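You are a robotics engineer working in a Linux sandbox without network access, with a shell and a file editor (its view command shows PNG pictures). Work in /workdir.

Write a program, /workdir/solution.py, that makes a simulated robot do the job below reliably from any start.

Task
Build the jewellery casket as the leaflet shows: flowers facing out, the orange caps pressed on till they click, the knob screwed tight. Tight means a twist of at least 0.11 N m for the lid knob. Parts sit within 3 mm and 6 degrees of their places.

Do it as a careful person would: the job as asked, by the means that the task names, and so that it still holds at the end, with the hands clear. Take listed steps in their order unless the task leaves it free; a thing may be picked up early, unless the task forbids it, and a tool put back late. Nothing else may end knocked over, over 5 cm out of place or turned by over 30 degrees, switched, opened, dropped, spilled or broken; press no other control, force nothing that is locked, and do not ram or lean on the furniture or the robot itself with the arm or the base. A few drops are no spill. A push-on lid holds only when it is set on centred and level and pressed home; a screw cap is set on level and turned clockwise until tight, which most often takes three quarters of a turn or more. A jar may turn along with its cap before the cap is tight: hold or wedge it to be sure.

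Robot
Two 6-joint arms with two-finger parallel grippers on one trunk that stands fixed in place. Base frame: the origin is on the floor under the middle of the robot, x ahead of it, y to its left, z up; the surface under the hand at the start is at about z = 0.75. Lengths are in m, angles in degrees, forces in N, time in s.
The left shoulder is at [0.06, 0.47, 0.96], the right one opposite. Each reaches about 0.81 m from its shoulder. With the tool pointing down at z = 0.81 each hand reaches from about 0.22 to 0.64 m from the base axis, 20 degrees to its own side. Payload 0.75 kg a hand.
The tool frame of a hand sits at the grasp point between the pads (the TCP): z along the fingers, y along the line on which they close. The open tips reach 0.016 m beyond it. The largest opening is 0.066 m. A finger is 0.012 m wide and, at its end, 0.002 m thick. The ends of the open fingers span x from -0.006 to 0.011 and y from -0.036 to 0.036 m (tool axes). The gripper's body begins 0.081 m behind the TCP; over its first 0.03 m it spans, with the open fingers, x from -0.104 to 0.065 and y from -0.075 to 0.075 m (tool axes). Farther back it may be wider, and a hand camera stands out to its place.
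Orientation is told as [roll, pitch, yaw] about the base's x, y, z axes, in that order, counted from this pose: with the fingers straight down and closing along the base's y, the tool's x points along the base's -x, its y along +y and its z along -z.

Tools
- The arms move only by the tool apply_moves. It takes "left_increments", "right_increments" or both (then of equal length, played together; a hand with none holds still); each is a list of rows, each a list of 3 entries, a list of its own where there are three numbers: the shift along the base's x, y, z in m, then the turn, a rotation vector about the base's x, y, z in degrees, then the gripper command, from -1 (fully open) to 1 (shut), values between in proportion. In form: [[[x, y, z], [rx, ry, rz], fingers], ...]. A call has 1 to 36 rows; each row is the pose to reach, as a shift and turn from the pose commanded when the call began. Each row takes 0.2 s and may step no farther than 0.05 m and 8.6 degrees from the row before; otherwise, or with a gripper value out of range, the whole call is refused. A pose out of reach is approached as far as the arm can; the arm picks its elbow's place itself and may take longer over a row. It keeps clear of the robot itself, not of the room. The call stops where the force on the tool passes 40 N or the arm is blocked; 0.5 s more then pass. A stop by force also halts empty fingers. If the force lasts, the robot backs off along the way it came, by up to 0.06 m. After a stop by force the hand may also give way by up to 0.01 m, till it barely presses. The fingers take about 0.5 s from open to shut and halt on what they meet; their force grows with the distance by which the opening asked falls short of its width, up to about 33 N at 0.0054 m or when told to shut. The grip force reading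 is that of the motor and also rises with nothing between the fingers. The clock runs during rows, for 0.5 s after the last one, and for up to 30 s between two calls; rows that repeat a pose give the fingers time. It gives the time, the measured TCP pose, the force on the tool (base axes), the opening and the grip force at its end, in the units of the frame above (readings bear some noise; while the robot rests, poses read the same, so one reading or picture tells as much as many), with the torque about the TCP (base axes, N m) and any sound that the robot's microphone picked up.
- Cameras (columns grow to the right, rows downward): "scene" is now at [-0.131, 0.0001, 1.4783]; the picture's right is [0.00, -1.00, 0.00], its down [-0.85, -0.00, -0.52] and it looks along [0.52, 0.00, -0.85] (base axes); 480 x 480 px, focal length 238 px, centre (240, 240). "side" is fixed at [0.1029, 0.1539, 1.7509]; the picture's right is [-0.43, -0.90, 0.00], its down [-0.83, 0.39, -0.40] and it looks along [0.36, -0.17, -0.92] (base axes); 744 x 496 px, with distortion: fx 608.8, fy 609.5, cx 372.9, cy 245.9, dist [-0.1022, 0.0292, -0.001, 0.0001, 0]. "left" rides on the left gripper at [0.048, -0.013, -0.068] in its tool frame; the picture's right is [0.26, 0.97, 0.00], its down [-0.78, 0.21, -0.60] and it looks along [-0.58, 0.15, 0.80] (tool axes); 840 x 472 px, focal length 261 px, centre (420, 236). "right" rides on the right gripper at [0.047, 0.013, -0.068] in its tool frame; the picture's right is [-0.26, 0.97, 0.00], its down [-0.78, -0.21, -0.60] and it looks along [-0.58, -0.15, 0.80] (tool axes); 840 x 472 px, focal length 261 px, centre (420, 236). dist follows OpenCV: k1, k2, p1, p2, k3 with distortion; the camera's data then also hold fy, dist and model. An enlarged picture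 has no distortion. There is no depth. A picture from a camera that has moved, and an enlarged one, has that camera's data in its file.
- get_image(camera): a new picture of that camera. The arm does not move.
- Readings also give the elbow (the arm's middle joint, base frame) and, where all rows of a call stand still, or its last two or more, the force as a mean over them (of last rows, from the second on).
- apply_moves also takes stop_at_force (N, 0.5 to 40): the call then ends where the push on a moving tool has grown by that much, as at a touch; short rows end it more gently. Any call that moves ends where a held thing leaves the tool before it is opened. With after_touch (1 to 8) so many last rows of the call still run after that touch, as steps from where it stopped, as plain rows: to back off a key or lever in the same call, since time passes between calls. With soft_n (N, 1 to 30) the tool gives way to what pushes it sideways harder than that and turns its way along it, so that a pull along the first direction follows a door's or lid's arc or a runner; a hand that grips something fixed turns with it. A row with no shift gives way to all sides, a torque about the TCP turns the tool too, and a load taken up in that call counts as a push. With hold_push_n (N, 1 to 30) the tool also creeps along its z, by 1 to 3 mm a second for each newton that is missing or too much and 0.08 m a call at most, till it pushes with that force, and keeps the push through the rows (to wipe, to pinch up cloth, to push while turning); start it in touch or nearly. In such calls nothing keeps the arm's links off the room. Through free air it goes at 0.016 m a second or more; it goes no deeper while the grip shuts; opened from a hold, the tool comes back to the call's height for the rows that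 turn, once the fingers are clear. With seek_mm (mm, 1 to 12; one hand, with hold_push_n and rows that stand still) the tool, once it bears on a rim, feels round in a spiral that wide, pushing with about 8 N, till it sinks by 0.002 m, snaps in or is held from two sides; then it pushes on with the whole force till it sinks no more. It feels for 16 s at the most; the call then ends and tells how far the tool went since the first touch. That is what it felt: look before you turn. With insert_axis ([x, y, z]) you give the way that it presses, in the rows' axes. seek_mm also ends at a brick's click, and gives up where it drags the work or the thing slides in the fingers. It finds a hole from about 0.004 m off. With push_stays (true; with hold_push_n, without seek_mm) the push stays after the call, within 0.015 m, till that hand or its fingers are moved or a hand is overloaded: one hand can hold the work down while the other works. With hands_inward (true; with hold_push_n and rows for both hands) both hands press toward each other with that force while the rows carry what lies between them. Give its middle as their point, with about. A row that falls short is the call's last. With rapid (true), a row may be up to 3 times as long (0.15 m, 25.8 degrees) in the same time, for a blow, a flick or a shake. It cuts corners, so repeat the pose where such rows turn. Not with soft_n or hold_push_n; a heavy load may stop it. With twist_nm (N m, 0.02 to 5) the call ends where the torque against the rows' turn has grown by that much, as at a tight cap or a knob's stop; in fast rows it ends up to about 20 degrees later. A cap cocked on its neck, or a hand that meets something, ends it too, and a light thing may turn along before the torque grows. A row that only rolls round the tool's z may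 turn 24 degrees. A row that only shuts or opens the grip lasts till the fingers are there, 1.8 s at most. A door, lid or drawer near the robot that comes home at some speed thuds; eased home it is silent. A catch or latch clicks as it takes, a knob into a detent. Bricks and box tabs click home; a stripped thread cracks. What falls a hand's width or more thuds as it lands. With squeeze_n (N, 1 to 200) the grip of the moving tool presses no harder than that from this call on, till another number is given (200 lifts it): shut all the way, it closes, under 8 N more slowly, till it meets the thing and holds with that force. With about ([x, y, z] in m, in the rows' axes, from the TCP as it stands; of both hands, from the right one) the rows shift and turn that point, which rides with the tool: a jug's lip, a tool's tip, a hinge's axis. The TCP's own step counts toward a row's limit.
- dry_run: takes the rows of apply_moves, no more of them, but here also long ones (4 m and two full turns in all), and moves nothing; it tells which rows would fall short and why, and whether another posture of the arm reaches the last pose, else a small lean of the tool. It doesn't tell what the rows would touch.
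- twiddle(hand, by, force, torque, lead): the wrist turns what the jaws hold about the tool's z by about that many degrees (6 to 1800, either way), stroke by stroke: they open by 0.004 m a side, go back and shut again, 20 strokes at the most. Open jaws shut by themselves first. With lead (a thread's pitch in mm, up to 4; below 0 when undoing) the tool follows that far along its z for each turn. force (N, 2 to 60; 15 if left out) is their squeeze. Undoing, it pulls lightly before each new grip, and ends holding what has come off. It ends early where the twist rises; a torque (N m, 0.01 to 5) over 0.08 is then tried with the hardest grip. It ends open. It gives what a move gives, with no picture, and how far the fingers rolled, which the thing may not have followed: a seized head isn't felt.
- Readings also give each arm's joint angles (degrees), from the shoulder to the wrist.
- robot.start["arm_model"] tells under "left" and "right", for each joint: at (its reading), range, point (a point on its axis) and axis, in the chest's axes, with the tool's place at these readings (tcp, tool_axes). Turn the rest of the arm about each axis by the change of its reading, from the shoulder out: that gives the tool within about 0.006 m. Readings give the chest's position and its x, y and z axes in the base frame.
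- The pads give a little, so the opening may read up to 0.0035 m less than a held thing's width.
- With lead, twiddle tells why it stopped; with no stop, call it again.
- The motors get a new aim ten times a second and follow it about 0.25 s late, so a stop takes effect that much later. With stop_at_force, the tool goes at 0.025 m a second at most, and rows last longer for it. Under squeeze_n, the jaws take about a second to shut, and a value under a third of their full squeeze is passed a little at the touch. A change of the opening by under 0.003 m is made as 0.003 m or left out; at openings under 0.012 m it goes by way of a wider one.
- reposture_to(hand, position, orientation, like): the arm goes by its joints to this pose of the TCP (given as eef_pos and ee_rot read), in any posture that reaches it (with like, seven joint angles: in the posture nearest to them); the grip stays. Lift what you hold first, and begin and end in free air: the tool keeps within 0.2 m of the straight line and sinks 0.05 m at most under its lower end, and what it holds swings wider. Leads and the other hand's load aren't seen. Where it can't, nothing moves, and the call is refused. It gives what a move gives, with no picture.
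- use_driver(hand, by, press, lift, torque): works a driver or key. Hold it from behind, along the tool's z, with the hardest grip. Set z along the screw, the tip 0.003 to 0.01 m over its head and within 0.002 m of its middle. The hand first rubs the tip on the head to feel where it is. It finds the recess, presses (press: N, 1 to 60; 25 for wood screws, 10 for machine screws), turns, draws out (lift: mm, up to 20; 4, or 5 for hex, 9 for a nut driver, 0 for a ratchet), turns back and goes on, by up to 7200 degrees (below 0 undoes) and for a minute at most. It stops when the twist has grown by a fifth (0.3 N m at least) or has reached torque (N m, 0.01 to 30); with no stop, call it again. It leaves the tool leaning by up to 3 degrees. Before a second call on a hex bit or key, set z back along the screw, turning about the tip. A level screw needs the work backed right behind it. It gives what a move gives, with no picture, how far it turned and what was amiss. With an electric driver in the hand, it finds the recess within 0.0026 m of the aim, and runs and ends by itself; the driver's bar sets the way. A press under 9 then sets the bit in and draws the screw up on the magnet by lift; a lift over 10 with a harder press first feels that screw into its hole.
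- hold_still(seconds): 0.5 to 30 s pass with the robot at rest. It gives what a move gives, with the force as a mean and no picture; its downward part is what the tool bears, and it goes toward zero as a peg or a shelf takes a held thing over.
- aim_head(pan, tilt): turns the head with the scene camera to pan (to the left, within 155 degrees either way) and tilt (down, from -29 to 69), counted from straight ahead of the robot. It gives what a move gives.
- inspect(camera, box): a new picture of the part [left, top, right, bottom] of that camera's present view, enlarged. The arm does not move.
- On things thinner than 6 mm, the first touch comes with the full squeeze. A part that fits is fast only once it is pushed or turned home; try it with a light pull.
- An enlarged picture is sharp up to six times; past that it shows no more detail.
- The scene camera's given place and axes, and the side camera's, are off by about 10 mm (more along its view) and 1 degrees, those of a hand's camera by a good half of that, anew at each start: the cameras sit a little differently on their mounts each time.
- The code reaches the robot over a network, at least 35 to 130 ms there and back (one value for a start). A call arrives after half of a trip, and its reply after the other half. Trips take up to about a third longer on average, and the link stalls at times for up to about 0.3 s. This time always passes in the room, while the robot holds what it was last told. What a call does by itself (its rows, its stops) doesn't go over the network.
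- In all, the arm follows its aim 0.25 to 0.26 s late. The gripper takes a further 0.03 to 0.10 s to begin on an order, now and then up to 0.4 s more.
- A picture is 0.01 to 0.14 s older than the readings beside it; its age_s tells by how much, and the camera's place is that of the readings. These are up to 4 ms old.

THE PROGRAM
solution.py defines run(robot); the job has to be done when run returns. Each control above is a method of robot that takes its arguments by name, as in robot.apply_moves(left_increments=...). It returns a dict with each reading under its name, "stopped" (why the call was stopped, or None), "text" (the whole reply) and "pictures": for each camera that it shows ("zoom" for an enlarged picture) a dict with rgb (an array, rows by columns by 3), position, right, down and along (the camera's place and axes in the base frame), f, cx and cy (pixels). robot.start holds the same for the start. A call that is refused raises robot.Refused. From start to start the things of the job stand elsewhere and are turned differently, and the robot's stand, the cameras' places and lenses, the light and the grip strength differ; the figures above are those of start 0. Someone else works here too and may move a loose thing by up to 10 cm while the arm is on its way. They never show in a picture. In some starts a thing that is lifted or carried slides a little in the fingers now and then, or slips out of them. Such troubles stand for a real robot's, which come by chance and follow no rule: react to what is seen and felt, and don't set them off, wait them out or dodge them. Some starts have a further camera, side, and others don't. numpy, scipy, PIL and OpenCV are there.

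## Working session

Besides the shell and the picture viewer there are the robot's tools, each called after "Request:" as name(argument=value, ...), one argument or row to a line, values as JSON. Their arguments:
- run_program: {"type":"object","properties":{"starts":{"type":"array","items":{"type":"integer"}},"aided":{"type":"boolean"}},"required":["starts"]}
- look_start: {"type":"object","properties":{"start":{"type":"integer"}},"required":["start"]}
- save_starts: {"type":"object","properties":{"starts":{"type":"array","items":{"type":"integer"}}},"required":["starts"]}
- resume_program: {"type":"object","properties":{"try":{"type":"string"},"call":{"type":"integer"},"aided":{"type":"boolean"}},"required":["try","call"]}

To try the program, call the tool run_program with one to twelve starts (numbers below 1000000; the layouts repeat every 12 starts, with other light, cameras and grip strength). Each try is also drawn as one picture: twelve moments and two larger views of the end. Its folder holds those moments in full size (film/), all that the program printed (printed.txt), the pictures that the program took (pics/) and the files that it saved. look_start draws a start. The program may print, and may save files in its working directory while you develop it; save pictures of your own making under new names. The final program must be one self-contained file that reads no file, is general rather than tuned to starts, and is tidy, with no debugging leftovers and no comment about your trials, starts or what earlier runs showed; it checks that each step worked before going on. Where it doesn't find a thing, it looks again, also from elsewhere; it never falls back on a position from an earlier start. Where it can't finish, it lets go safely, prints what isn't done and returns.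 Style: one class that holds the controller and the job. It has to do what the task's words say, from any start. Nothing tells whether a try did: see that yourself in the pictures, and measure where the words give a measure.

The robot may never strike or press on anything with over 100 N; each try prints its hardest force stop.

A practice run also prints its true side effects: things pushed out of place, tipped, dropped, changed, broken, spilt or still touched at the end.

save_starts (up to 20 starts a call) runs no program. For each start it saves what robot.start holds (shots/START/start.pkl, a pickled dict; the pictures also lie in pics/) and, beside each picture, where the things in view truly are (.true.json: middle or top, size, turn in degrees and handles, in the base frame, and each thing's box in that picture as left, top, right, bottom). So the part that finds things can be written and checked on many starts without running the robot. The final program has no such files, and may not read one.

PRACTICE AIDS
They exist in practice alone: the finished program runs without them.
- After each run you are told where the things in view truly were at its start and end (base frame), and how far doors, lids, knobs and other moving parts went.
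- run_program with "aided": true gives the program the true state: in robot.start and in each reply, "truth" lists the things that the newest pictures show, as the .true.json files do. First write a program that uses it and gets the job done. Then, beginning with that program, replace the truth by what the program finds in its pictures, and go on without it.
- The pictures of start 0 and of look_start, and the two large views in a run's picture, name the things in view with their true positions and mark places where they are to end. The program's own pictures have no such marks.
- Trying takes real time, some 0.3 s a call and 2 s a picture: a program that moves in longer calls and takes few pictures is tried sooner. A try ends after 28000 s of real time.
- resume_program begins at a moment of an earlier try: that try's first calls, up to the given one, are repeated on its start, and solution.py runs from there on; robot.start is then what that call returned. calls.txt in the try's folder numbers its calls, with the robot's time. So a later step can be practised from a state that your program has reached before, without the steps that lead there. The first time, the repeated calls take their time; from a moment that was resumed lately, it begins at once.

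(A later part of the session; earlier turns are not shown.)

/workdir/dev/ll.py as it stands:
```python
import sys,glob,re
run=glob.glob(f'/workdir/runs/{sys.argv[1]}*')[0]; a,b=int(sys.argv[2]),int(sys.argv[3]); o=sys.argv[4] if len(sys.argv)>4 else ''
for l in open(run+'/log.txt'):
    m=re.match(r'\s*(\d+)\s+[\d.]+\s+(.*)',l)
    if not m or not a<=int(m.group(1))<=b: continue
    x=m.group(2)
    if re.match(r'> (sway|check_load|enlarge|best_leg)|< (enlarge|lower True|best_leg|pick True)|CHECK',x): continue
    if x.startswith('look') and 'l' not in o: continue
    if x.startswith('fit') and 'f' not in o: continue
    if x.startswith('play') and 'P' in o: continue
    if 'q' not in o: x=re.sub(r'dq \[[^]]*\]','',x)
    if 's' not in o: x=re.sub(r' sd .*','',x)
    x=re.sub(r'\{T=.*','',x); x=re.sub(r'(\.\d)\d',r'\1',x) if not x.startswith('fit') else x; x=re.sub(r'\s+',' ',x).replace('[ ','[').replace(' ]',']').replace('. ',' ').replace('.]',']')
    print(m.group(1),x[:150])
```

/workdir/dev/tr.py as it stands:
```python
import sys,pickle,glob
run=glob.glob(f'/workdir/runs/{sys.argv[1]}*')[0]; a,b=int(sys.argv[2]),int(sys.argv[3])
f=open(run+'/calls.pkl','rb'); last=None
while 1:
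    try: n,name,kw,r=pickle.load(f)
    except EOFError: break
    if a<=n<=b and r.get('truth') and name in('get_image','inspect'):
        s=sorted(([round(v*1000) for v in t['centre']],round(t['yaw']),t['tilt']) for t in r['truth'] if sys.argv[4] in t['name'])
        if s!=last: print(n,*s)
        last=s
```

Request:
run_program(
  starts=[36,37,38,39,40,41,42,43,44,45,46,47],
  aided=true,
)

```text
start 36: the program ran to its end; ended at 1305 s after 864 calls; force stops 0; side effects: none; picture: runs/023_start36/film.png
truly, at the start (base frame, m): long painted panel middle [0.606, 0.275, 0.783], turned -90.0 degrees; long painted panel middle [0.551, 0.275, 0.783], turned -90.0 degrees; short painted panel middle [0.606, -0.125, 0.783], turned -90.0 degrees; short painted panel middle [0.546, -0.125, 0.783], turned -90.0 degrees; long divider middle [0.496, 0.275, 0.779], turned -90.0 degrees; short divider middle [0.606, -0.25, 0.779], turned -90.0 degrees; short divider middle [0.546, -0.25, 0.779], turned -90.0 degrees; painted lid middle [0.369, 0.277, 0.78], turned 99.0 degrees; corner cap middle [0.518, -0.133, 0.767], turned 121.0 degrees; corner cap middle [0.354, -0.186, 0.767], turned -172.0 degrees; corner cap middle [0.384, -0.125, 0.767], turned 76.0 degrees; corner cap middle [0.574, -0.242, 0.767], turned 154.0 degrees; lid knob middle [0.345, 0.035, 0.769], turned -127.0 degrees; grey project board middle [0.491, 0.05, 0.759], turned -90.0 degrees; casket frame middle [0.536, 0.05, 0.792], turned -90.0 degrees; blue paint jar lid middle [0.725, -0.225, 0.785], turned -80.0 degrees
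truly, at the end (base frame, m): long painted panel middle [0.485, 0.052, 0.793], turned -92.0 degrees; long painted panel middle [0.586, 0.048, 0.793], turned 88.0 degrees; short painted panel middle [0.538, 0.126, 0.793], turned 178.0 degrees; short painted panel middle [0.534, -0.025, 0.793], turned -2.0 degrees; long divider middle [0.535, 0.05, 0.789], turned -92.0 degrees; short divider middle [0.536, 0.074, 0.789], turned -2.0 degrees; short divider middle [0.535, 0.024, 0.789], turned -1.0 degrees; painted lid middle [0.536, 0.051, 0.823], turned -93.0 degrees; corner cap middle [0.583, -0.026, 0.829], turned 166.0 degrees; corner cap middle [0.488, 0.127, 0.829], turned -81.0 degrees; corner cap middle [0.588, 0.124, 0.829], turned 76.0 degrees; corner cap middle [0.483, -0.023, 0.829], turned -164.0 degrees; lid knob middle [0.536, 0.051, 0.839], turned -40.0 degrees; painted t-shirt middle [0.453, 0.589, 0.782], its own corners (two of the hem, then the upper outer ends) [[0.374, 0.585, 0.751], [0.446, 0.593, 0.751], [0.502, 0.491, 0.751], [0.398, 0.666, 0.751]], the middle of its top edge [0.537, 0.567, 0.755], 20% lying open; polishing cloth middle [0.471, -0.605, 0.768], its own corners [[0.403, -0.53, 0.755], [0.385, -0.613, 0.756], [0.553, -0.626, 0.751], [0.512, -0.507, 0.751]], 24% lying open

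start 37: the program ran to its end; ended at 1210 s after 810 calls; force stops 0; side effects: none; picture: runs/023_start37/film.png
truly, at the start (base frame, m): long painted panel middle [0.606, 0.325, 0.783], turned -90.0 degrees; long painted panel middle [0.551, 0.325, 0.783], turned -90.0 degrees; short painted panel middle [0.606, -0.075, 0.783], turned -90.0 degrees; short painted panel middle [0.546, -0.075, 0.783], turned -90.0 degrees; long divider middle [0.496, 0.325, 0.779], turned -90.0 degrees; short divider middle [0.606, -0.2, 0.779], turned -90.0 degrees; short divider middle [0.546, -0.2, 0.779], turned -90.0 degrees; painted lid middle [0.386, 0.397, 0.778], turned -135.0 degrees; corner cap middle [0.504, -0.032, 0.767], turned 142.0 degrees; corner cap middle [0.571, -0.215, 0.767], turned -11.0 degrees; corner cap middle [0.516, -0.075, 0.767], turned -130.0 degrees; corner cap middle [0.388, -0.211, 0.767], turned 82.0 degrees; lid knob middle [0.454, -0.047, 0.769], turned 17.0 degrees; grey project board middle [0.491, 0.1, 0.759], turned -90.0 degrees; casket frame middle [0.536, 0.1, 0.792], turned -90.0 degrees; casket leaflet middle [0.74, 0.13, 0.874], turned -90.0 degrees
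truly, at the end (base frame, m): long painted panel middle [0.486, 0.099, 0.793], turned -90.0 degrees; long painted panel middle [0.587, 0.099, 0.793], turned 90.0 degrees; short painted panel middle [0.537, 0.174, 0.793], turned 180.0 degrees; short painted panel middle [0.537, 0.024, 0.793], turned 0.0 degrees; long divider middle [0.537, 0.099, 0.789], turned -90.0 degrees; short divider middle [0.537, 0.124, 0.789], turned 1.0 degrees; short divider middle [0.537, 0.074, 0.789], turned 0.0 degrees; painted lid middle [0.538, 0.098, 0.822], turned -90.0 degrees; corner cap middle [0.487, 0.174, 0.829], turned -110.0 degrees; corner cap middle [0.487, 0.024, 0.829], turned 35.0 degrees; corner cap middle [0.587, 0.174, 0.829], turned -85.0 degrees; corner cap middle [0.587, 0.024, 0.829], turned -22.0 degrees; lid knob middle [0.538, 0.098, 0.839], turned -133.0 degrees; painted t-shirt middle [0.453, 0.639, 0.782], its own corners (two of the hem, then the upper outer ends) [[0.374, 0.635, 0.751], [0.446, 0.643, 0.751], [0.502, 0.541, 0.751], [0.398, 0.716, 0.751]], the middle of its top edge [0.537, 0.617, 0.755], 20% lying open; polishing cloth middle [0.471, -0.555, 0.768], its own corners [[0.403, -0.48, 0.755], [0.385, -0.563, 0.756], [0.552, -0.577, 0.751], [0.512, -0.457, 0.751]], 24% lying open

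start 38: the program ran to its end; ended at 1090 s after 729 calls; force stops 0; side effects: none; picture: runs/023_start38/film.png
truly, at the start (base frame, m): long painted panel middle [0.556, 0.325, 0.783], turned -90.0 degrees; long painted panel middle [0.501, 0.325, 0.783], turned -90.0 degrees; short painted panel middle [0.556, -0.075, 0.783], turned -90.0 degrees; short painted panel middle [0.496, -0.075, 0.783], turned -90.0 degrees; long divider middle [0.446, 0.325, 0.779], turned -90.0 degrees; short divider middle [0.556, -0.2, 0.779], turned -90.0 degrees; short divider middle [0.496, -0.2, 0.779], turned -90.0 degrees; painted lid middle [0.356, 0.325, 0.78], turned -90.0 degrees; corner cap middle [0.387, -0.055, 0.767], turned -131.0 degrees; corner cap middle [0.358, -0.119, 0.767], turned -81.0 degrees; corner cap middle [0.422, -0.04, 0.767], turned -117.0 degrees; corner cap middle [0.355, -0.177, 0.767], turned 37.0 degrees; lid knob middle [0.639, -0.246, 0.761], turned -28.0 degrees; grey project board middle [0.441, 0.1, 0.759], turned -90.0 degrees; casket frame middle [0.486, 0.1, 0.792], turned -90.0 degrees; blue paint jar lid middle [0.675, -0.175, 0.785], turned -80.0 degrees
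truly, at the end (base frame, m): long painted panel middle [0.435, 0.101, 0.793], turned -90.0 degrees; long painted panel middle [0.536, 0.101, 0.793], turned 90.0 degrees; short painted panel middle [0.486, 0.176, 0.793], turned 180.0 degrees; short painted panel middle [0.485, 0.025, 0.793], turned 0.0 degrees; long divider middle [0.485, 0.101, 0.789], turned -90.0 degrees; short divider middle [0.486, 0.126, 0.789], turned -1.0 degrees; short divider middle [0.485, 0.076, 0.789], turned 0.0 degrees; painted lid middle [0.486, 0.1, 0.822], turned -91.0 degrees; corner cap middle [0.535, 0.026, 0.829], turned -153.0 degrees; corner cap middle [0.435, 0.176, 0.829], turned -59.0 degrees; corner cap middle [0.535, 0.176, 0.829], turned 146.0 degrees; corner cap middle [0.435, 0.026, 0.829], turned -143.0 degrees; lid knob middle [0.2, -0.055, 0.058], turned 149.0 degrees; painted t-shirt middle [0.403, 0.639, 0.782], its own corners (two of the hem, then the upper outer ends) [[0.324, 0.635, 0.751], [0.396, 0.643, 0.751], [0.452, 0.541, 0.751], [0.348, 0.716, 0.751]], the middle of its top edge [0.487, 0.617, 0.755], 20% lying open; polishing cloth middle [0.421, -0.555, 0.768], its own corners [[0.353, -0.48, 0.755], [0.335, -0.563, 0.756], [0.502, -0.577, 0.751], [0.462, -0.457, 0.751]], 24% lying open; pencil middle [0.53, 0.72, 0.754], turned -86.0 degrees
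Stopped because a knob is nowhere to be seen. Not done: knob

start 39: the program ran to its end; ended at 153 s after 100 calls; force stops 0; side effects: none; picture: runs/023_start39/film.png
truly, at the start (base frame, m): long painted panel middle [0.506, 0.425, 0.783], turned -90.0 degrees; long painted panel middle [0.451, 0.425, 0.783], turned -90.0 degrees; short painted panel middle [0.506, 0.025, 0.783], turned -90.0 degrees; short painted panel middle [0.446, 0.025, 0.783], turned -90.0 degrees; long divider middle [0.396, 0.425, 0.779], turned -90.0 degrees; short divider middle [0.506, -0.1, 0.779], turned -90.0 degrees; short divider middle [0.446, -0.1, 0.779], turned -90.0 degrees; painted lid middle [0.277, 0.371, 0.779], turned -84.0 degrees; corner cap middle [0.413, 0.019, 0.767], turned 142.0 degrees; corner cap middle [0.298, -0.088, 0.767], turned -16.0 degrees; corner cap middle [0.239, 0.081, 0.767], turned 180.0 degrees; corner cap middle [0.518, -0.168, 0.767], turned -7.0 degrees; lid knob middle [0.238, 0.165, 0.769], turned 132.0 degrees; casket frame middle [0.436, 0.2, 0.792], turned -90.0 degrees; grey project board middle [0.391, 0.2, 0.759], turned -90.0 degrees; casket leaflet middle [0.64, 0.23, 0.874], turned -90.0 degrees
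truly, at the end (base frame, m): long painted panel middle [0.506, 0.421, 0.783], turned -90.0 degrees; long painted panel middle [0.486, 0.2, 0.793], turned 90.0 degrees; short painted panel middle [0.506, 0.025, 0.783], turned -90.0 degrees; short painted panel middle [0.446, 0.025, 0.783], turned -90.0 degrees; long divider middle [0.396, 0.425, 0.779], turned -90.0 degrees; short divider middle [0.506, -0.1, 0.779], turned -90.0 degrees; short divider middle [0.446, -0.1, 0.779], turned -90.0 degrees; painted lid middle [0.277, 0.371, 0.779], turned -84.0 degrees; corner cap middle [0.413, 0.019, 0.767], turned 142.0 degrees; corner cap middle [0.298, -0.088, 0.767], turned -16.0 degrees; corner cap middle [0.239, 0.081, 0.767], turned 180.0 degrees; corner cap middle [0.518, -0.168, 0.767], turned -7.0 degrees; lid knob middle [0.238, 0.165, 0.769], turned 132.0 degrees; polishing cloth middle [0.371, -0.455, 0.768], its own corners [[0.303, -0.38, 0.755], [0.285, -0.463, 0.756], [0.452, -0.477, 0.751], [0.412, -0.357, 0.751]], 24% lying open; painted t-shirt middle [0.353, 0.739, 0.782], its own corners (two of the hem, then the upper outer ends) [[0.274, 0.735, 0.751], [0.346, 0.743, 0.751], [0.402, 0.641, 0.751], [0.298, 0.816, 0.751]], the middle of its top edge [0.437, 0.717, 0.755], 20% lying open
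                                                ^^^^^^^^^^^^^^^^^^^^^^^^^^^^^^^^^^^^^^^
RuntimeError: too many setbacks

start 40: the program ran to its end; ended at 1069 s after 736 calls; force stops 0; side effects: none; picture: runs/023_start40/film.png
truly, at the start (base frame, m): long painted panel middle [0.506, 0.225, 0.783], turned -90.0 degrees; long painted panel middle [0.451, 0.225, 0.783], turned -90.0 degrees; short painted panel middle [0.506, -0.175, 0.783], turned -90.0 degrees; short painted panel middle [0.446, -0.175, 0.783], turned -90.0 degrees; long divider middle [0.396, 0.225, 0.779], turned -90.0 degrees; short divider middle [0.506, -0.3, 0.779], turned -90.0 degrees; short divider middle [0.446, -0.3, 0.779], turned -90.0 degrees; painted lid middle [0.321, 0.303, 0.777], turned -81.0 degrees; corner cap middle [0.395, -0.137, 0.767], turned -64.0 degrees; corner cap middle [0.243, -0.021, 0.767], turned 126.0 degrees; corner cap middle [0.304, -0.323, 0.767], turned -41.0 degrees; corner cap middle [0.273, -0.156, 0.767], turned 124.0 degrees; lid knob middle [0.266, -0.213, 0.769], turned -77.0 degrees; casket frame middle [0.436, 0.0, 0.792], turned -90.0 degrees; grey project board middle [0.391, 0.0, 0.759], turned -90.0 degrees; casket leaflet middle [0.64, 0.03, 0.874], turned -90.0 degrees
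truly, at the end (base frame, m): long painted panel middle [0.387, 0.002, 0.793], turned -90.0 degrees; long painted panel middle [0.488, 0.002, 0.793], turned 90.0 degrees; short painted panel middle [0.438, -0.074, 0.793], turned 0.0 degrees; short painted panel middle [0.438, 0.077, 0.793], turned 180.0 degrees; long divider middle [0.438, 0.002, 0.789], turned -90.0 degrees; short divider middle [0.438, 0.028, 0.789], turned -180.0 degrees; short divider middle [0.438, -0.023, 0.789], turned -180.0 degrees; painted lid middle [0.438, 0.002, 0.823], turned -91.0 degrees; corner cap middle [0.488, -0.074, 0.829], turned -50.0 degrees; corner cap middle [0.488, 0.076, 0.829], turned 140.0 degrees; corner cap middle [0.388, 0.077, 0.829], turned -160.0 degrees; corner cap middle [0.388, -0.073, 0.829], turned 111.0 degrees; lid knob middle [0.438, 0.002, 0.839], turned -47.0 degrees; painted t-shirt middle [0.353, 0.539, 0.782], its own corners (two of the hem, then the upper outer ends) [[0.274, 0.535, 0.751], [0.346, 0.543, 0.751], [0.402, 0.441, 0.751], [0.298, 0.616, 0.751]], the middle of its top edge [0.437, 0.517, 0.755], 20% lying open; polishing cloth middle [0.371, -0.655, 0.768], its own corners [[0.303, -0.58, 0.755], [0.284, -0.663, 0.756], [0.452, -0.677, 0.751], [0.412, -0.557, 0.751]], 24% lying open; pencil middle [0.48, 0.62, 0.754], turned -86.0 degrees

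start 41: the program ran to its end; ended at 1116 s after 787 calls; force stops 0; side effects: none; picture: runs/023_start41/film.png
truly, at the start (base frame, m): long painted panel middle [0.506, 0.325, 0.783], turned -90.0 degrees; long painted panel middle [0.451, 0.325, 0.783], turned -90.0 degrees; short painted panel middle [0.506, -0.075, 0.783], turned -90.0 degrees; short painted panel middle [0.446, -0.075, 0.783], turned -90.0 degrees; long divider middle [0.396, 0.325, 0.779], turned -90.0 degrees; short divider middle [0.506, -0.2, 0.779], turned -90.0 degrees; short divider middle [0.446, -0.2, 0.779], turned -90.0 degrees; painted lid middle [0.308, 0.304, 0.78], turned -105.0 degrees; corner cap middle [0.301, -0.224, 0.767], turned 123.0 degrees; corner cap middle [0.398, -0.124, 0.767], turned 71.0 degrees; corner cap middle [0.334, 0.013, 0.767], turned -95.0 degrees; corner cap middle [0.357, -0.025, 0.767], turned 34.0 degrees; lid knob middle [0.348, -0.088, 0.769], turned -174.0 degrees; grey project board middle [0.391, 0.1, 0.759], turned -90.0 degrees; casket frame middle [0.436, 0.1, 0.792], turned -90.0 degrees; blue paint jar lid middle [0.625, -0.175, 0.785], turned -80.0 degrees
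truly, at the end (base frame, m): long painted panel middle [0.487, 0.099, 0.793], turned 90.0 degrees; long painted panel middle [0.387, 0.099, 0.793], turned -90.0 degrees; short painted panel middle [0.437, 0.024, 0.793], turned 0.0 degrees; short painted panel middle [0.438, 0.174, 0.793], turned 180.0 degrees; long divider middle [0.437, 0.1, 0.789], turned -90.0 degrees; short divider middle [0.437, 0.126, 0.789], turned 0.0 degrees; short divider middle [0.437, 0.075, 0.789], turned 0.0 degrees; painted lid middle [0.437, 0.098, 0.823], turned -91.0 degrees; corner cap middle [0.387, 0.174, 0.829], turned 165.0 degrees; corner cap middle [0.487, 0.174, 0.829], turned 172.0 degrees; corner cap middle [0.387, 0.024, 0.829], turned -129.0 degrees; corner cap middle [0.487, 0.024, 0.829], turned 4.0 degrees; lid knob middle [0.437, 0.098, 0.839], turned 12.0 degrees; painted t-shirt middle [0.353, 0.639, 0.782], its own corners (two of the hem, then the upper outer ends) [[0.274, 0.635, 0.751], [0.346, 0.643, 0.751], [0.402, 0.541, 0.751], [0.298, 0.716, 0.751]], the middle of its top edge [0.437, 0.617, 0.755], 20% lying open; polishing cloth middle [0.371, -0.555, 0.768], its own corners [[0.303, -0.48, 0.755], [0.285, -0.563, 0.756], [0.452, -0.577, 0.751], [0.412, -0.457, 0.751]], 24% lying open; pencil middle [0.48, 0.72, 0.754], turned -86.0 degrees

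start 42: the program ran to its end; ended at 1171 s after 791 calls; force stops 0; side effects: none; picture: runs/023_start42/film.png
truly, at the start (base frame, m): long painted panel middle [0.556, 0.325, 0.783], turned -90.0 degrees; long painted panel middle [0.501, 0.325, 0.783], turned -90.0 degrees; short painted panel middle [0.556, -0.075, 0.783], turned -90.0 degrees; short painted panel middle [0.496, -0.075, 0.783], turned -90.0 degrees; long divider middle [0.446, 0.325, 0.779], turned -90.0 degrees; short divider middle [0.556, -0.2, 0.779], turned -90.0 degrees; short divider middle [0.496, -0.2, 0.779], turned -90.0 degrees; painted lid middle [0.371, 0.367, 0.78], turned 93.0 degrees; corner cap middle [0.454, -0.06, 0.767], turned 103.0 degrees; corner cap middle [0.316, -0.077, 0.767], turned -110.0 degrees; corner cap middle [0.39, -0.2, 0.767], turned 174.0 degrees; corner cap middle [0.344, -0.229, 0.767], turned -11.0 degrees; lid knob middle [0.465, -0.221, 0.769], turned -20.0 degrees; grey project board middle [0.441, 0.1, 0.759], turned -90.0 degrees; casket frame middle [0.486, 0.1, 0.792], turned -90.0 degrees; casket leaflet middle [0.69, 0.13, 0.874], turned -90.0 degrees
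truly, at the end (base frame, m): long painted panel middle [0.437, 0.099, 0.793], turned -90.0 degrees; long painted panel middle [0.537, 0.099, 0.793], turned 90.0 degrees; short painted panel middle [0.486, 0.174, 0.793], turned -180.0 degrees; short painted panel middle [0.488, 0.023, 0.793], turned 0.0 degrees; long divider middle [0.487, 0.099, 0.789], turned 90.0 degrees; short divider middle [0.486, 0.124, 0.789], turned -2.0 degrees; short divider middle [0.486, 0.074, 0.789], turned 0.0 degrees; painted lid middle [0.488, 0.098, 0.822], turned -90.0 degrees; corner cap middle [0.436, 0.174, 0.829], turned 173.0 degrees; corner cap middle [0.538, 0.024, 0.829], turned -118.0 degrees; corner cap middle [0.438, 0.024, 0.829], turned -20.0 degrees; corner cap middle [0.536, 0.174, 0.829], turned 37.0 degrees; lid knob middle [0.488, 0.098, 0.839], turned -124.0 degrees; painted t-shirt middle [0.403, 0.639, 0.782], its own corners (two of the hem, then the upper outer ends) [[0.324, 0.635, 0.751], [0.396, 0.643, 0.751], [0.452, 0.541, 0.751], [0.348, 0.716, 0.751]], the middle of its top edge [0.487, 0.617, 0.755], 20% lying open; polishing cloth middle [0.421, -0.555, 0.768], its own corners [[0.353, -0.48, 0.755], [0.335, -0.563, 0.756], [0.502, -0.577, 0.751], [0.462, -0.457, 0.751]], 24% lying open; pencil middle [0.53, 0.72, 0.754], turned -86.0 degrees

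start 43: the program ran to its end; ended at 1166 s after 770 calls; force stops 0; side effects: none; picture: runs/023_start43/film.png
truly, at the start (base frame, m): long painted panel middle [0.506, 0.375, 0.783], turned -90.0 degrees; long painted panel middle [0.451, 0.375, 0.783], turned -90.0 degrees; short painted panel middle [0.506, -0.025, 0.783], turned -90.0 degrees; short painted panel middle [0.446, -0.025, 0.783], turned -90.0 degrees; long divider middle [0.396, 0.375, 0.779], turned -90.0 degrees; short divider middle [0.506, -0.15, 0.779], turned -90.0 degrees; short divider middle [0.446, -0.15, 0.779], turned -90.0 degrees; painted lid middle [0.289, 0.354, 0.78], turned -56.0 degrees; corner cap middle [0.324, -0.182, 0.767], turned -95.0 degrees; corner cap middle [0.395, -0.2, 0.767], turned -118.0 degrees; corner cap middle [0.326, 0.06, 0.767], turned 23.0 degrees; corner cap middle [0.414, -0.053, 0.767], turned 73.0 degrees; lid knob middle [0.289, 0.021, 0.769], turned -177.0 degrees; casket frame middle [0.436, 0.15, 0.792], turned -90.0 degrees; grey project board middle [0.391, 0.15, 0.759], turned -90.0 degrees; casket leaflet middle [0.64, 0.18, 0.874], turned -90.0 degrees
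truly, at the end (base frame, m): long painted panel middle [0.487, 0.149, 0.793], turned 90.0 degrees; long painted panel middle [0.386, 0.149, 0.793], turned -90.0 degrees; short painted panel middle [0.437, 0.074, 0.793], turned 0.0 degrees; short painted panel middle [0.436, 0.225, 0.793], turned -180.0 degrees; long divider middle [0.437, 0.148, 0.789], turned -90.0 degrees; short divider middle [0.437, 0.173, 0.789], turned 0.0 degrees; short divider middle [0.437, 0.123, 0.789], turned -1.0 degrees; painted lid middle [0.438, 0.148, 0.822], turned -90.0 degrees; corner cap middle [0.486, 0.225, 0.829], turned -153.0 degrees; corner cap middle [0.386, 0.224, 0.829], turned -74.0 degrees; corner cap middle [0.487, 0.075, 0.829], turned 37.0 degrees; corner cap middle [0.387, 0.074, 0.829], turned -36.0 degrees; lid knob middle [0.438, 0.148, 0.839], turned 20.0 degrees; polishing cloth middle [0.371, -0.505, 0.768], its own corners [[0.303, -0.43, 0.755], [0.285, -0.513, 0.756], [0.452, -0.527, 0.751], [0.412, -0.407, 0.751]], 24% lying open; painted t-shirt middle [0.353, 0.689, 0.782], its own corners (two of the hem, then the upper outer ends) [[0.274, 0.685, 0.751], [0.346, 0.693, 0.751], [0.402, 0.591, 0.751], [0.298, 0.766, 0.751]], the middle of its top edge [0.437, 0.667, 0.755], 20% lying open; pencil middle [0.48, 0.77, 0.754], turned -86.0 degrees

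start 44: the program ran to its end; ended at 1168 s after 808 calls; force stops 0; side effects: none; picture: runs/023_start44/film.png
truly, at the start (base frame, m): long painted panel middle [0.556, 0.275, 0.783], turned -90.0 degrees; long painted panel middle [0.501, 0.275, 0.783], turned -90.0 degrees; short painted panel middle [0.556, -0.125, 0.783], turned -90.0 degrees; short painted panel middle [0.496, -0.125, 0.783], turned -90.0 degrees; long divider middle [0.446, 0.275, 0.779], turned -90.0 degrees; short divider middle [0.556, -0.25, 0.779], turned -90.0 degrees; short divider middle [0.496, -0.25, 0.779], turned -90.0 degrees; painted lid middle [0.324, 0.227, 0.78], turned -101.0 degrees; corner cap middle [0.318, -0.238, 0.767], turned 137.0 degrees; corner cap middle [0.378, -0.109, 0.767], turned 100.0 degrees; corner cap middle [0.377, -0.197, 0.767], turned -111.0 degrees; corner cap middle [0.415, -0.119, 0.767], turned -65.0 degrees; lid knob middle [0.414, -0.302, 0.769], turned 140.0 degrees; grey project board middle [0.441, 0.05, 0.759], turned -90.0 degrees; casket frame middle [0.486, 0.05, 0.792], turned -90.0 degrees; casket leaflet middle [0.69, 0.08, 0.874], turned -90.0 degrees
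truly, at the end (base frame, m): long painted panel middle [0.437, 0.049, 0.793], turned -90.0 degrees; long painted panel middle [0.538, 0.049, 0.793], turned 90.0 degrees; short painted panel middle [0.487, 0.124, 0.793], turned 180.0 degrees; short painted panel middle [0.487, -0.027, 0.793], turned 0.0 degrees; long divider middle [0.488, 0.048, 0.789], turned -90.0 degrees; short divider middle [0.487, 0.073, 0.789], turned 0.0 degrees; short divider middle [0.487, 0.023, 0.789], turned 0.0 degrees; painted lid middle [0.488, 0.047, 0.822], turned -90.0 degrees; corner cap middle [0.537, -0.026, 0.829], turned -36.0 degrees; corner cap middle [0.537, 0.124, 0.829], turned -170.0 degrees; corner cap middle [0.437, -0.026, 0.829], turned 115.0 degrees; corner cap middle [0.437, 0.124, 0.829], turned 11.0 degrees; lid knob middle [0.488, 0.047, 0.839], turned 139.0 degrees; painted t-shirt middle [0.403, 0.589, 0.782], its own corners (two of the hem, then the upper outer ends) [[0.324, 0.585, 0.751], [0.396, 0.593, 0.751], [0.452, 0.491, 0.751], [0.348, 0.666, 0.751]], the middle of its top edge [0.487, 0.567, 0.755], 20% lying open; polishing cloth middle [0.421, -0.605, 0.768], its own corners [[0.353, -0.53, 0.755], [0.335, -0.613, 0.756], [0.502, -0.627, 0.751], [0.462, -0.507, 0.751]], 24% lying open; pencil middle [0.53, 0.67, 0.754], turned -86.0 degrees

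start 45: the program ran to its end; ended at 1533 s after 951 calls; force stops 0; side effects: none; picture: runs/023_start45/film.png
truly, at the start (base frame, m): long painted panel middle [0.606, 0.225, 0.783], turned -90.0 degrees; long painted panel middle [0.551, 0.225, 0.783], turned -90.0 degrees; short painted panel middle [0.606, -0.175, 0.783], turned -90.0 degrees; short painted panel middle [0.546, -0.175, 0.783], turned -90.0 degrees; long divider middle [0.496, 0.225, 0.779], turned -90.0 degrees; short divider middle [0.606, -0.3, 0.779], turned -90.0 degrees; short divider middle [0.546, -0.3, 0.779], turned -90.0 degrees; painted lid middle [0.398, 0.302, 0.777], turned -167.0 degrees; corner cap middle [0.35, -0.167, 0.767], turned -118.0 degrees; corner cap middle [0.665, -0.251, 0.758], turned -80.0 degrees; corner cap middle [0.492, -0.345, 0.767], turned -94.0 degrees; corner cap middle [0.415, -0.402, 0.759], turned -93.0 degrees; lid knob middle [0.359, -0.121, 0.769], turned 90.0 degrees; grey project board middle [0.491, 0.0, 0.759], turned -90.0 degrees; casket frame middle [0.536, 0.0, 0.792], turned -90.0 degrees; cotton bud middle [0.685, -0.36, 0.752], turned 70.0 degrees
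truly, at the end (base frame, m): long painted panel middle [0.485, 0.001, 0.793], turned -90.0 degrees; long painted panel middle [0.586, 0.001, 0.793], turned 90.0 degrees; short painted panel middle [0.535, -0.074, 0.793], turned 0.0 degrees; short painted panel middle [0.536, 0.077, 0.793], turned 180.0 degrees; long divider middle [0.535, 0.002, 0.789], turned -90.0 degrees; short divider middle [0.535, -0.023, 0.789], turned -179.0 degrees; short divider middle [0.535, 0.027, 0.789], turned 3.0 degrees; painted lid middle [0.535, 0.002, 0.822], turned -91.0 degrees; corner cap middle [0.586, 0.076, 0.829], turned -43.0 degrees; corner cap middle [0.485, -0.074, 0.829], turned -82.0 degrees; corner cap middle [0.486, 0.076, 0.829], turned 56.0 degrees; corner cap middle [0.585, -0.074, 0.829], turned 84.0 degrees; lid knob middle [0.535, 0.002, 0.839], turned -17.0 degrees; painted t-shirt middle [0.453, 0.539, 0.782], its own corners (two of the hem, then the upper outer ends) [[0.374, 0.535, 0.751], [0.446, 0.543, 0.751], [0.502, 0.441, 0.751], [0.398, 0.616, 0.751]], the middle of its top edge [0.537, 0.517, 0.755], 20% lying open; polishing cloth middle [0.471, -0.655, 0.768], its own corners [[0.403, -0.58, 0.755], [0.384, -0.663, 0.756], [0.552, -0.677, 0.751], [0.512, -0.557, 0.751]], 24% lying open

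start 46: the program ran to its end; ended at 1065 s after 752 calls; force stops 0; side effects: none; picture: runs/023_start46/film.png
truly, at the start (base frame, m): long painted panel middle [0.506, 0.375, 0.783], turned -90.0 degrees; long painted panel middle [0.451, 0.375, 0.783], turned -90.0 degrees; short painted panel middle [0.506, -0.025, 0.783], turned -90.0 degrees; short painted panel middle [0.446, -0.025, 0.783], turned -90.0 degrees; long divider middle [0.396, 0.375, 0.779], turned -90.0 degrees; short divider middle [0.506, -0.15, 0.779], turned -90.0 degrees; short divider middle [0.446, -0.15, 0.779], turned -90.0 degrees; painted lid middle [0.288, 0.468, 0.77], turned -176.0 degrees; corner cap middle [0.287, -0.108, 0.767], turned 124.0 degrees; corner cap middle [0.329, -0.098, 0.767], turned -16.0 degrees; corner cap middle [0.289, 0.052, 0.767], turned -167.0 degrees; corner cap middle [0.418, 0.016, 0.767], turned -24.0 degrees; lid knob middle [0.348, -0.199, 0.769], turned -122.0 degrees; grey project board middle [0.391, 0.15, 0.759], turned -90.0 degrees; casket frame middle [0.436, 0.15, 0.792], turned -90.0 degrees; casket leaflet middle [0.64, 0.18, 0.874], turned -90.0 degrees
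truly, at the end (base frame, m): long painted panel middle [0.487, 0.149, 0.793], turned 90.0 degrees; long painted panel middle [0.387, 0.15, 0.793], turned -90.0 degrees; short painted panel middle [0.437, 0.074, 0.793], turned 0.0 degrees; short painted panel middle [0.437, 0.225, 0.793], turned 180.0 degrees; long divider middle [0.437, 0.15, 0.789], turned -90.0 degrees; short divider middle [0.437, 0.175, 0.789], turned 0.0 degrees; short divider middle [0.437, 0.125, 0.789], turned 0.0 degrees; painted lid middle [0.437, 0.149, 0.822], turned -91.0 degrees; corner cap middle [0.487, 0.224, 0.829], turned -175.0 degrees; corner cap middle [0.387, 0.075, 0.829], turned -2.0 degrees; corner cap middle [0.487, 0.074, 0.829], turned 116.0 degrees; corner cap middle [0.387, 0.225, 0.829], turned 6.0 degrees; lid knob middle [0.437, 0.149, 0.839], turned -18.0 degrees; polishing cloth middle [0.371, -0.505, 0.768], its own corners [[0.303, -0.43, 0.755], [0.285, -0.513, 0.756], [0.452, -0.527, 0.751], [0.412, -0.407, 0.751]], 24% lying open; painted t-shirt middle [0.353, 0.689, 0.782], its own corners (two of the hem, then the upper outer ends) [[0.274, 0.685, 0.751], [0.346, 0.693, 0.751], [0.402, 0.591, 0.751], [0.298, 0.766, 0.751]], the middle of its top edge [0.437, 0.667, 0.755], 20% lying open; pencil middle [0.48, 0.77, 0.754], turned -86.0 degrees

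start 47: the program ran to its end; ended at 1336 s after 840 calls; force stops 0; side effects: none; picture: runs/023_start47/film.png
truly, at the start (base frame, m): long painted panel middle [0.556, 0.225, 0.783], turned -90.0 degrees; long painted panel middle [0.501, 0.225, 0.783], turned -90.0 degrees; short painted panel middle [0.556, -0.175, 0.783], turned -90.0 degrees; short painted panel middle [0.496, -0.175, 0.783], turned -90.0 degrees; long divider middle [0.446, 0.225, 0.779], turned -90.0 degrees; short divider middle [0.556, -0.3, 0.779], turned -90.0 degrees; short divider middle [0.496, -0.3, 0.779], turned -90.0 degrees; painted lid middle [0.367, 0.186, 0.78], turned 87.0 degrees; corner cap middle [0.314, -0.162, 0.767], turned 140.0 degrees; corner cap middle [0.349, -0.168, 0.767], turned -47.0 degrees; corner cap middle [0.525, -0.369, 0.767], turned 35.0 degrees; corner cap middle [0.464, -0.279, 0.767], turned 175.0 degrees; lid knob middle [0.378, -0.294, 0.769], turned 75.0 degrees; grey project board middle [0.441, 0.0, 0.759], turned -90.0 degrees; casket frame middle [0.486, 0.0, 0.792], turned -90.0 degrees; casket leaflet middle [0.69, 0.03, 0.874], turned -90.0 degrees
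truly, at the end (base frame, m): long painted panel middle [0.436, 0.0, 0.793], turned -90.0 degrees; long painted panel middle [0.537, -0.001, 0.793], turned 90.0 degrees; short painted panel middle [0.487, -0.076, 0.793], turned 0.0 degrees; short painted panel middle [0.487, 0.074, 0.793], turned 180.0 degrees; long divider middle [0.487, -0.001, 0.789], turned -91.0 degrees; short divider middle [0.487, -0.026, 0.789], turned 180.0 degrees; short divider middle [0.487, 0.024, 0.789], turned 0.0 degrees; painted lid middle [0.487, -0.002, 0.822], turned -92.0 degrees; corner cap middle [0.537, 0.074, 0.829], turned -175.0 degrees; corner cap middle [0.437, 0.074, 0.829], turned 118.0 degrees; corner cap middle [0.436, -0.076, 0.829], turned 65.0 degrees; corner cap middle [0.536, -0.076, 0.829], turned 24.0 degrees; lid knob middle [0.487, -0.002, 0.839], turned 73.0 degrees; painted t-shirt middle [0.403, 0.539, 0.782], its own corners (two of the hem, then the upper outer ends) [[0.324, 0.535, 0.751], [0.396, 0.543, 0.751], [0.452, 0.441, 0.751], [0.348, 0.616, 0.751]], the middle of its top edge [0.487, 0.517, 0.755], 20% lying open; polishing cloth middle [0.421, -0.655, 0.768], its own corners [[0.353, -0.58, 0.755], [0.334, -0.663, 0.756], [0.502, -0.677, 0.751], [0.462, -0.557, 0.751]], 24% lying open; pencil middle [0.53, 0.62, 0.754], turned -86.0 degrees
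```

```bash
cd /workdir/dev; python3 sl.py 023_start39; python3 sl.py 023_start38 | tail -4; python3 sl.py 023 | grep -E "^==|SETBACK|REFUSED|STOPPED" | cut -c1-420
```

```text
== 023_start39
survey@0 watch@5 watch@9 
[14 26s] long panel: pick@14l <25 STOPPED apply_moves stopped in row 5 (left hand): the held thing left the tool; the comman> <28 SETBACK Setback the long panel is not where it was> survey@29 
[37 58s] long panel: pick@37l slide_in@47 enter@52 ~~ secure@84 
[86 132s] long panel: <86 SETBACK Setback a long panel cannot be taken to its seat> survey@87 
[91 142s] long panel: <91 SETBACK Setback a long panel cannot be taken to its seat> survey@91 
[94 146s] long panel: <94 SETBACK Setback a long panel cannot be taken to its seat> survey@94 
[97 149s] long panel: <97 SETBACK Setback a long panel cannot be taken to its seat> survey@97 
[100 153s] long panel: <100 SETBACK Setback a long panel cannot be taken to its seat> 
!! raise Setback(f'a {kind.name} cannot be taken to its seat') 
!! casket.Setback: a long panel cannot be taken to its seat 
!! if self.robot.setbacks > self.patience: self.checkpoint(); raise RuntimeError('too many setbacks') 
!! RuntimeError: too many setbacks
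[595 848s] cap: pick@595r press_on@607 set_on@607 <625 SOUND snap> secure@628 
[630 899s] lid: pick@630l lay_in@642 enter@645 ~ STUCK@657 secure@659 
[661 950s] knob: pick@661r replan pick@666r set_down@678 STUCK@689 <691 SOUND thud> <692 SOUND thud> pick@692r <695 SETBACK Setback the knob is not where it was> survey@696 
[700 1030s] knob: search@700 survey@700 watch@703 watch@706 watch@709 watch@712 watch@715 watch@719 watch@722 watch@725 <728 SETBACK Unfinished a knob is nowhere to be seen>
== 023_start36
[725 1063s] knob: pick@725l set_on@736 secure@751 tighten@751 <852 STOPPED apply_moves stopped in row 5 (left hand): the torque grew by the amount asked; the>
== 023_start37
[572 826s] cap: pick@572r <576 SETBACK Setback the cap is not where it was> survey@577 
[677 989s] knob: pick@677l set_on@691 secure@706 tighten@706 <795 STOPPED apply_moves stopped in row 6 (left hand): the torque grew by the amount asked; the>
== 023_start38
[661 950s] knob: pick@661r replan pick@666r set_down@678 STUCK@689 <691 SOUND thud> <692 SOUND thud> pick@692r <695 SETBACK Setback the knob is not where it was> survey@696 
[700 1030s] knob: search@700 survey@700 watch@703 watch@706 watch@709 watch@712 watch@715 watch@719 watch@722 watch@725 <728 SETBACK Unfinished a knob is nowhere to be seen>
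== 023_start39
[14 26s] long panel: pick@14l <25 STOPPED apply_moves stopped in row 5 (left hand): the held thing left the tool; the comman> <28 SETBACK Setback the long panel is not where it was> survey@29 
[86 132s] long panel: <86 SETBACK Setback a long panel cannot be taken to its seat> survey@87 
[91 142s] long panel: <91 SETBACK Setback a long panel cannot be taken to its seat> survey@91 
[94 146s] long panel: <94 SETBACK Setback a long panel cannot be taken to its seat> survey@94 
[97 149s] long panel: <97 SETBACK Setback a long panel cannot be taken to its seat> survey@97 
[100 153s] long panel: <100 SETBACK Setback a long panel cannot be taken to its seat> 
== 023_start40
[605 844s] knob: pick@605r set_on@617 secure@631 tighten@631 <721 STOPPED apply_moves stopped in row 6 (right hand): the torque grew by the amount asked; th>
== 023_start41
[689 938s] knob: pick@689l set_on@700 secure@715 tighten@715 <777 STOPPED apply_moves stopped in row 3 (left hand): the torque grew by the amount asked; the>
== 023_start42
[688 971s] knob: pick@688r set_on@703 ~ secure@718 tighten@718 <784 STOPPED apply_moves stopped in row 4 (left hand): the torque grew by the amount asked; the>
== 023_start43
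[668 981s] knob: pick@668l set_on@679 secure@693 tighten@693 <754 STOPPED apply_moves stopped in row 7 (left hand): the torque grew by the amount asked; the>
== 023_start44
[625 866s] lid: pick@625l <636 STOPPED apply_moves stopped in row 5 (left hand): the held thing left the tool; the comman> <639 SETBACK Setback the lid is not where it was> survey@640 
[678 942s] knob: pick@678r set_on@690 secure@707 tighten@707 <801 STOPPED apply_moves stopped in row 4 (left hand): the torque grew by the amount asked; the>
== 023_start45
[786 1255s] knob: pick@786r set_on@798 ~ secure@814 tighten@814 <930 STOPPED apply_moves stopped in row 6 (right hand): the torque grew by the amount asked; th>
== 023_start46
[472 651s] cap: pick@472l <479 SETBACK Setback the cap is not where it was> survey@480 
[653 880s] knob: pick@653r set_on@665 secure@680 tighten@680 <745 STOPPED apply_moves stopped in row 4 (left hand): the torque grew by the amount asked; the>
== 023_start47
[703 1082s] knob: pick@703r set_on@716 secure@731 tighten@731 <833 STOPPED apply_moves stopped in row 7 (left hand): the torque grew by the amount asked; the>
```

```bash
cd /workdir/dev; python3 ll.py 023_start39 14 40 f | cut -c1-170; python3 tr.py 023_start39 14 36 "long painted panel" | tail -8; cat off.py
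```

```text
14 fit1 share 0.84 n 413 d [1.67 5.32 8.59 2.08 1.01 -2.66]
14 > fit_part long panel
14 > pick {thing=long panel arm=left grip=T[0 -20.8 50.3 127.2 -127.2 -0] to=T[50 -0 10 0 0 180] drop=0 cost=0.5 girth=5 seat=T[50 -0 10 0 0 180]}
15 play 30 at [-202.8 -746.9 283.8] miss [0.4 -0.1 0.1] [-0.2 -0.2 -0.3] F [5 -1 3] gap 66.1
16 play 18 at [70.2 205.8 94.2] miss [0.2 1.6 -1.0] [0.1 0.0 -0.1] F [-6 0 2] gap 66.1
16 > locate left long panel
18 fit1 share 0.85 n 320 d [2.34 -0.18 0.11 -0.12 -0.32 0.22]
18 fit2 share 0.94 n 208 d [-0.05 0.17 -0.13 -0.02 0.29 -0.05]
19 play 3 at [70.8 204.6 74.9] miss [0.6 0.2 0.7] [0.0 0.1 0.1] F [1 -0 2] gap 29.0
21 fit1 share 0.87 n 312 d [0.47 -0.03 -0.11 -0.07 -0.12 0.04]
21 fit2 share 0.86 n 210 d [0.16 -0.3 -0.06 0.05 0.08 -0.03]
22 play 3 at [71.7 204.0 58.8] miss [1.3 0.0 0.7] [-0.0 -0.0 0.0] F [2 -0 2] gap 18.9
22 > settle left T[70.4 204.0 50.1 127.0 -127.2 -0.4] speed=4
23 play 4 at [71.2 204.1 50.4] miss [0.8 0.0 0.3] [-0.0 -0.2 0.0] F [3 -1 2] gap 18.9
24 > raise_load left
25 STOPPED apply_moves stopped in row 5 (left hand): the held thing left the tool; the commanded pose is now the measured one
26 > release left
28 play 6 at [68.5 204.2 120] miss [-0.4 0.0 -0.6] [-0.0 -0.0 0.0] F [-2 -1 -4] gap 18.9
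28 > lose long panel
28 SETBACK Setback the long panel is not where it was
28 > withdraw left
29 play 5 at [69.1 203.9 164.6] miss [0.5 -0.3 -0.3] [0.0 0.0 -0.0] F [-0 -0 -4] gap 18.9
29 > withdraw right
29 > survey
30 play 17 at [-197.2 357.3 283.5] miss [-0.4 0.6 0.1] [0 0.3 0.0] F [5 1 3] gap 18.9
30 > overview
33 fit1 share 0.76 n 891 d [13.29 -2.51 16.49 0.41 -0.98 -1.12]
33 < overview view
33 fit2 share 0.85 n 97 d [-0.11 -1.67 1.77 6.83 -2.04 2.58]
33 > sight_plate view long panel
34 fit1 share 0.63 n 79 d [6.8 11.94 -8.43 0.11 14.26 0.12]
34 fit2 share 0.53 n 72 d [-14.12 -14.65 4.88 -0.47 31.95 -0.21]
35 fit1 share 0.24 n 42 d [-5.19 -0 -0.24 -0.01 -0.41 -0.08]
35 fit2 share 0.53 n 90 d [-1.27 3.43 -0.08 -0.38 2.88 0.13]
36 fit1 share 0.64 n 77 d [29.26 -5.19 7.43 0.85 -49.03 1.49]
36 fit2 share 0.65 n 71 d [-11.67 14.84 -15.7 0.72 0.23 -11.2]
37 fit1 share 0.54 n 51 d [-1.54 4.48 -3.8 -1.83 2.7 2.06]
37 fit2 share 0.27 n 20 d [-0.93 11.51 -17.03 -2.69 -2.16 0.94]
37 < sight_plate [T[53.1 219.1 -17.5 64.6 7.3 156.9]]
37 > fit_part long panel
37 > pick {thing=long panel arm=left grip=T[0 -20.8 50.3 127.2 -127.2 -0] to=T[50 0 10 -0 -0 -180] drop=0 cost=0.5 girth=5 seat=T[50 -0 10 0 0 180]}
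38 play 17 at [12.6 204.7 94.4] miss [-2.3 0.5 -0.8] [-0.0 0.0 -0.0] F [-6 2 1] gap 66.1
38 > locate left long panel
40 fit1 share 0.77 n 222 d [-0.53 0.56 -0.25 0.06 0.03 -0.12]
40 fit2 share 0.93 n 198 d [-0.19 -0.04 -0.1 0.01 0.56 0.06]
14 ([451, 425, 783], -90, 0) ([506, 425, 783], -90, 0)
32 ([451, 425, 783], -90, 0) ([506, 421, 783], -90, 0)
"""Offline helpers: rebuild the builder at a logged picture."""
import sys,glob,pickle
from dbg import *
class Fake:
    class Refused(Exception): pass
    def __init__(s,d): s.d=d; s.n=0; s.clock=0; s.truth=d['truth']
    def get_image(s,**k): return s.d['reply']
    inspect=get_image
    def hold_still(s,**k): return None
def rundir(r): return glob.glob(f'/workdir/runs/{r}*')[0]
def pics(r): return sorted(int(os.path.basename(f)[:-4]) for f in glob.glob(rundir(r)+'/looks/*.pkl'))
def load(r,n,cls=CasketBuilder):
    d=pickle.load(open(f'{rundir(r)}/looks/{n}.pkl','rb'))
    b=cls.__new__(cls); vars(b).update(d['state']); b.robot=Fake(d); relink(b); b.read=lambda r: r
    return b,d
def armof(b,d): return {a.name:a for a in b.arms}.get(d['camera'])
def sheet(ims,cols=2,sc=1):
    ims=[cv2.resize(i,None,fx=sc,fy=sc,interpolation=cv2.INTER_CUBIC if sc>1 else cv2.INTER_AREA) for i in ims]
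    h=max(i.shape[0] for i in ims);w=max(i.shape[1] for i in ims)
    W=np.zeros((h*((len(ims)+cols-1)//cols),w*cols,3),np.uint8)
    for k,i in enumerate(ims): W[k//cols*h:k//cols*h+i.shape[0],k%cols*w:k%cols*w+i.shape[1]]=i
    cv2.imwrite('/tmp/s.png',W[...,::-1])
import json
def layout(n):
    """true things of a layout in board axes"""
    tr={}
    for f in glob.glob(f'/workdir/shots/{n%12}/pics/*.true.json'):
        for x in json.load(open(f))['things']: tr[(x['name'],tuple(x['centre']))]=x
    t=list(tr.values()); F=[np.array(x['centre']) for x in t if x['name']=='casket frame'][0]*1e3; F[2]=758
    return F,[(x['name'],np.array(x['centre'])*1e3-F,x['yaw']+90,x['tilt']) for x in t]
```

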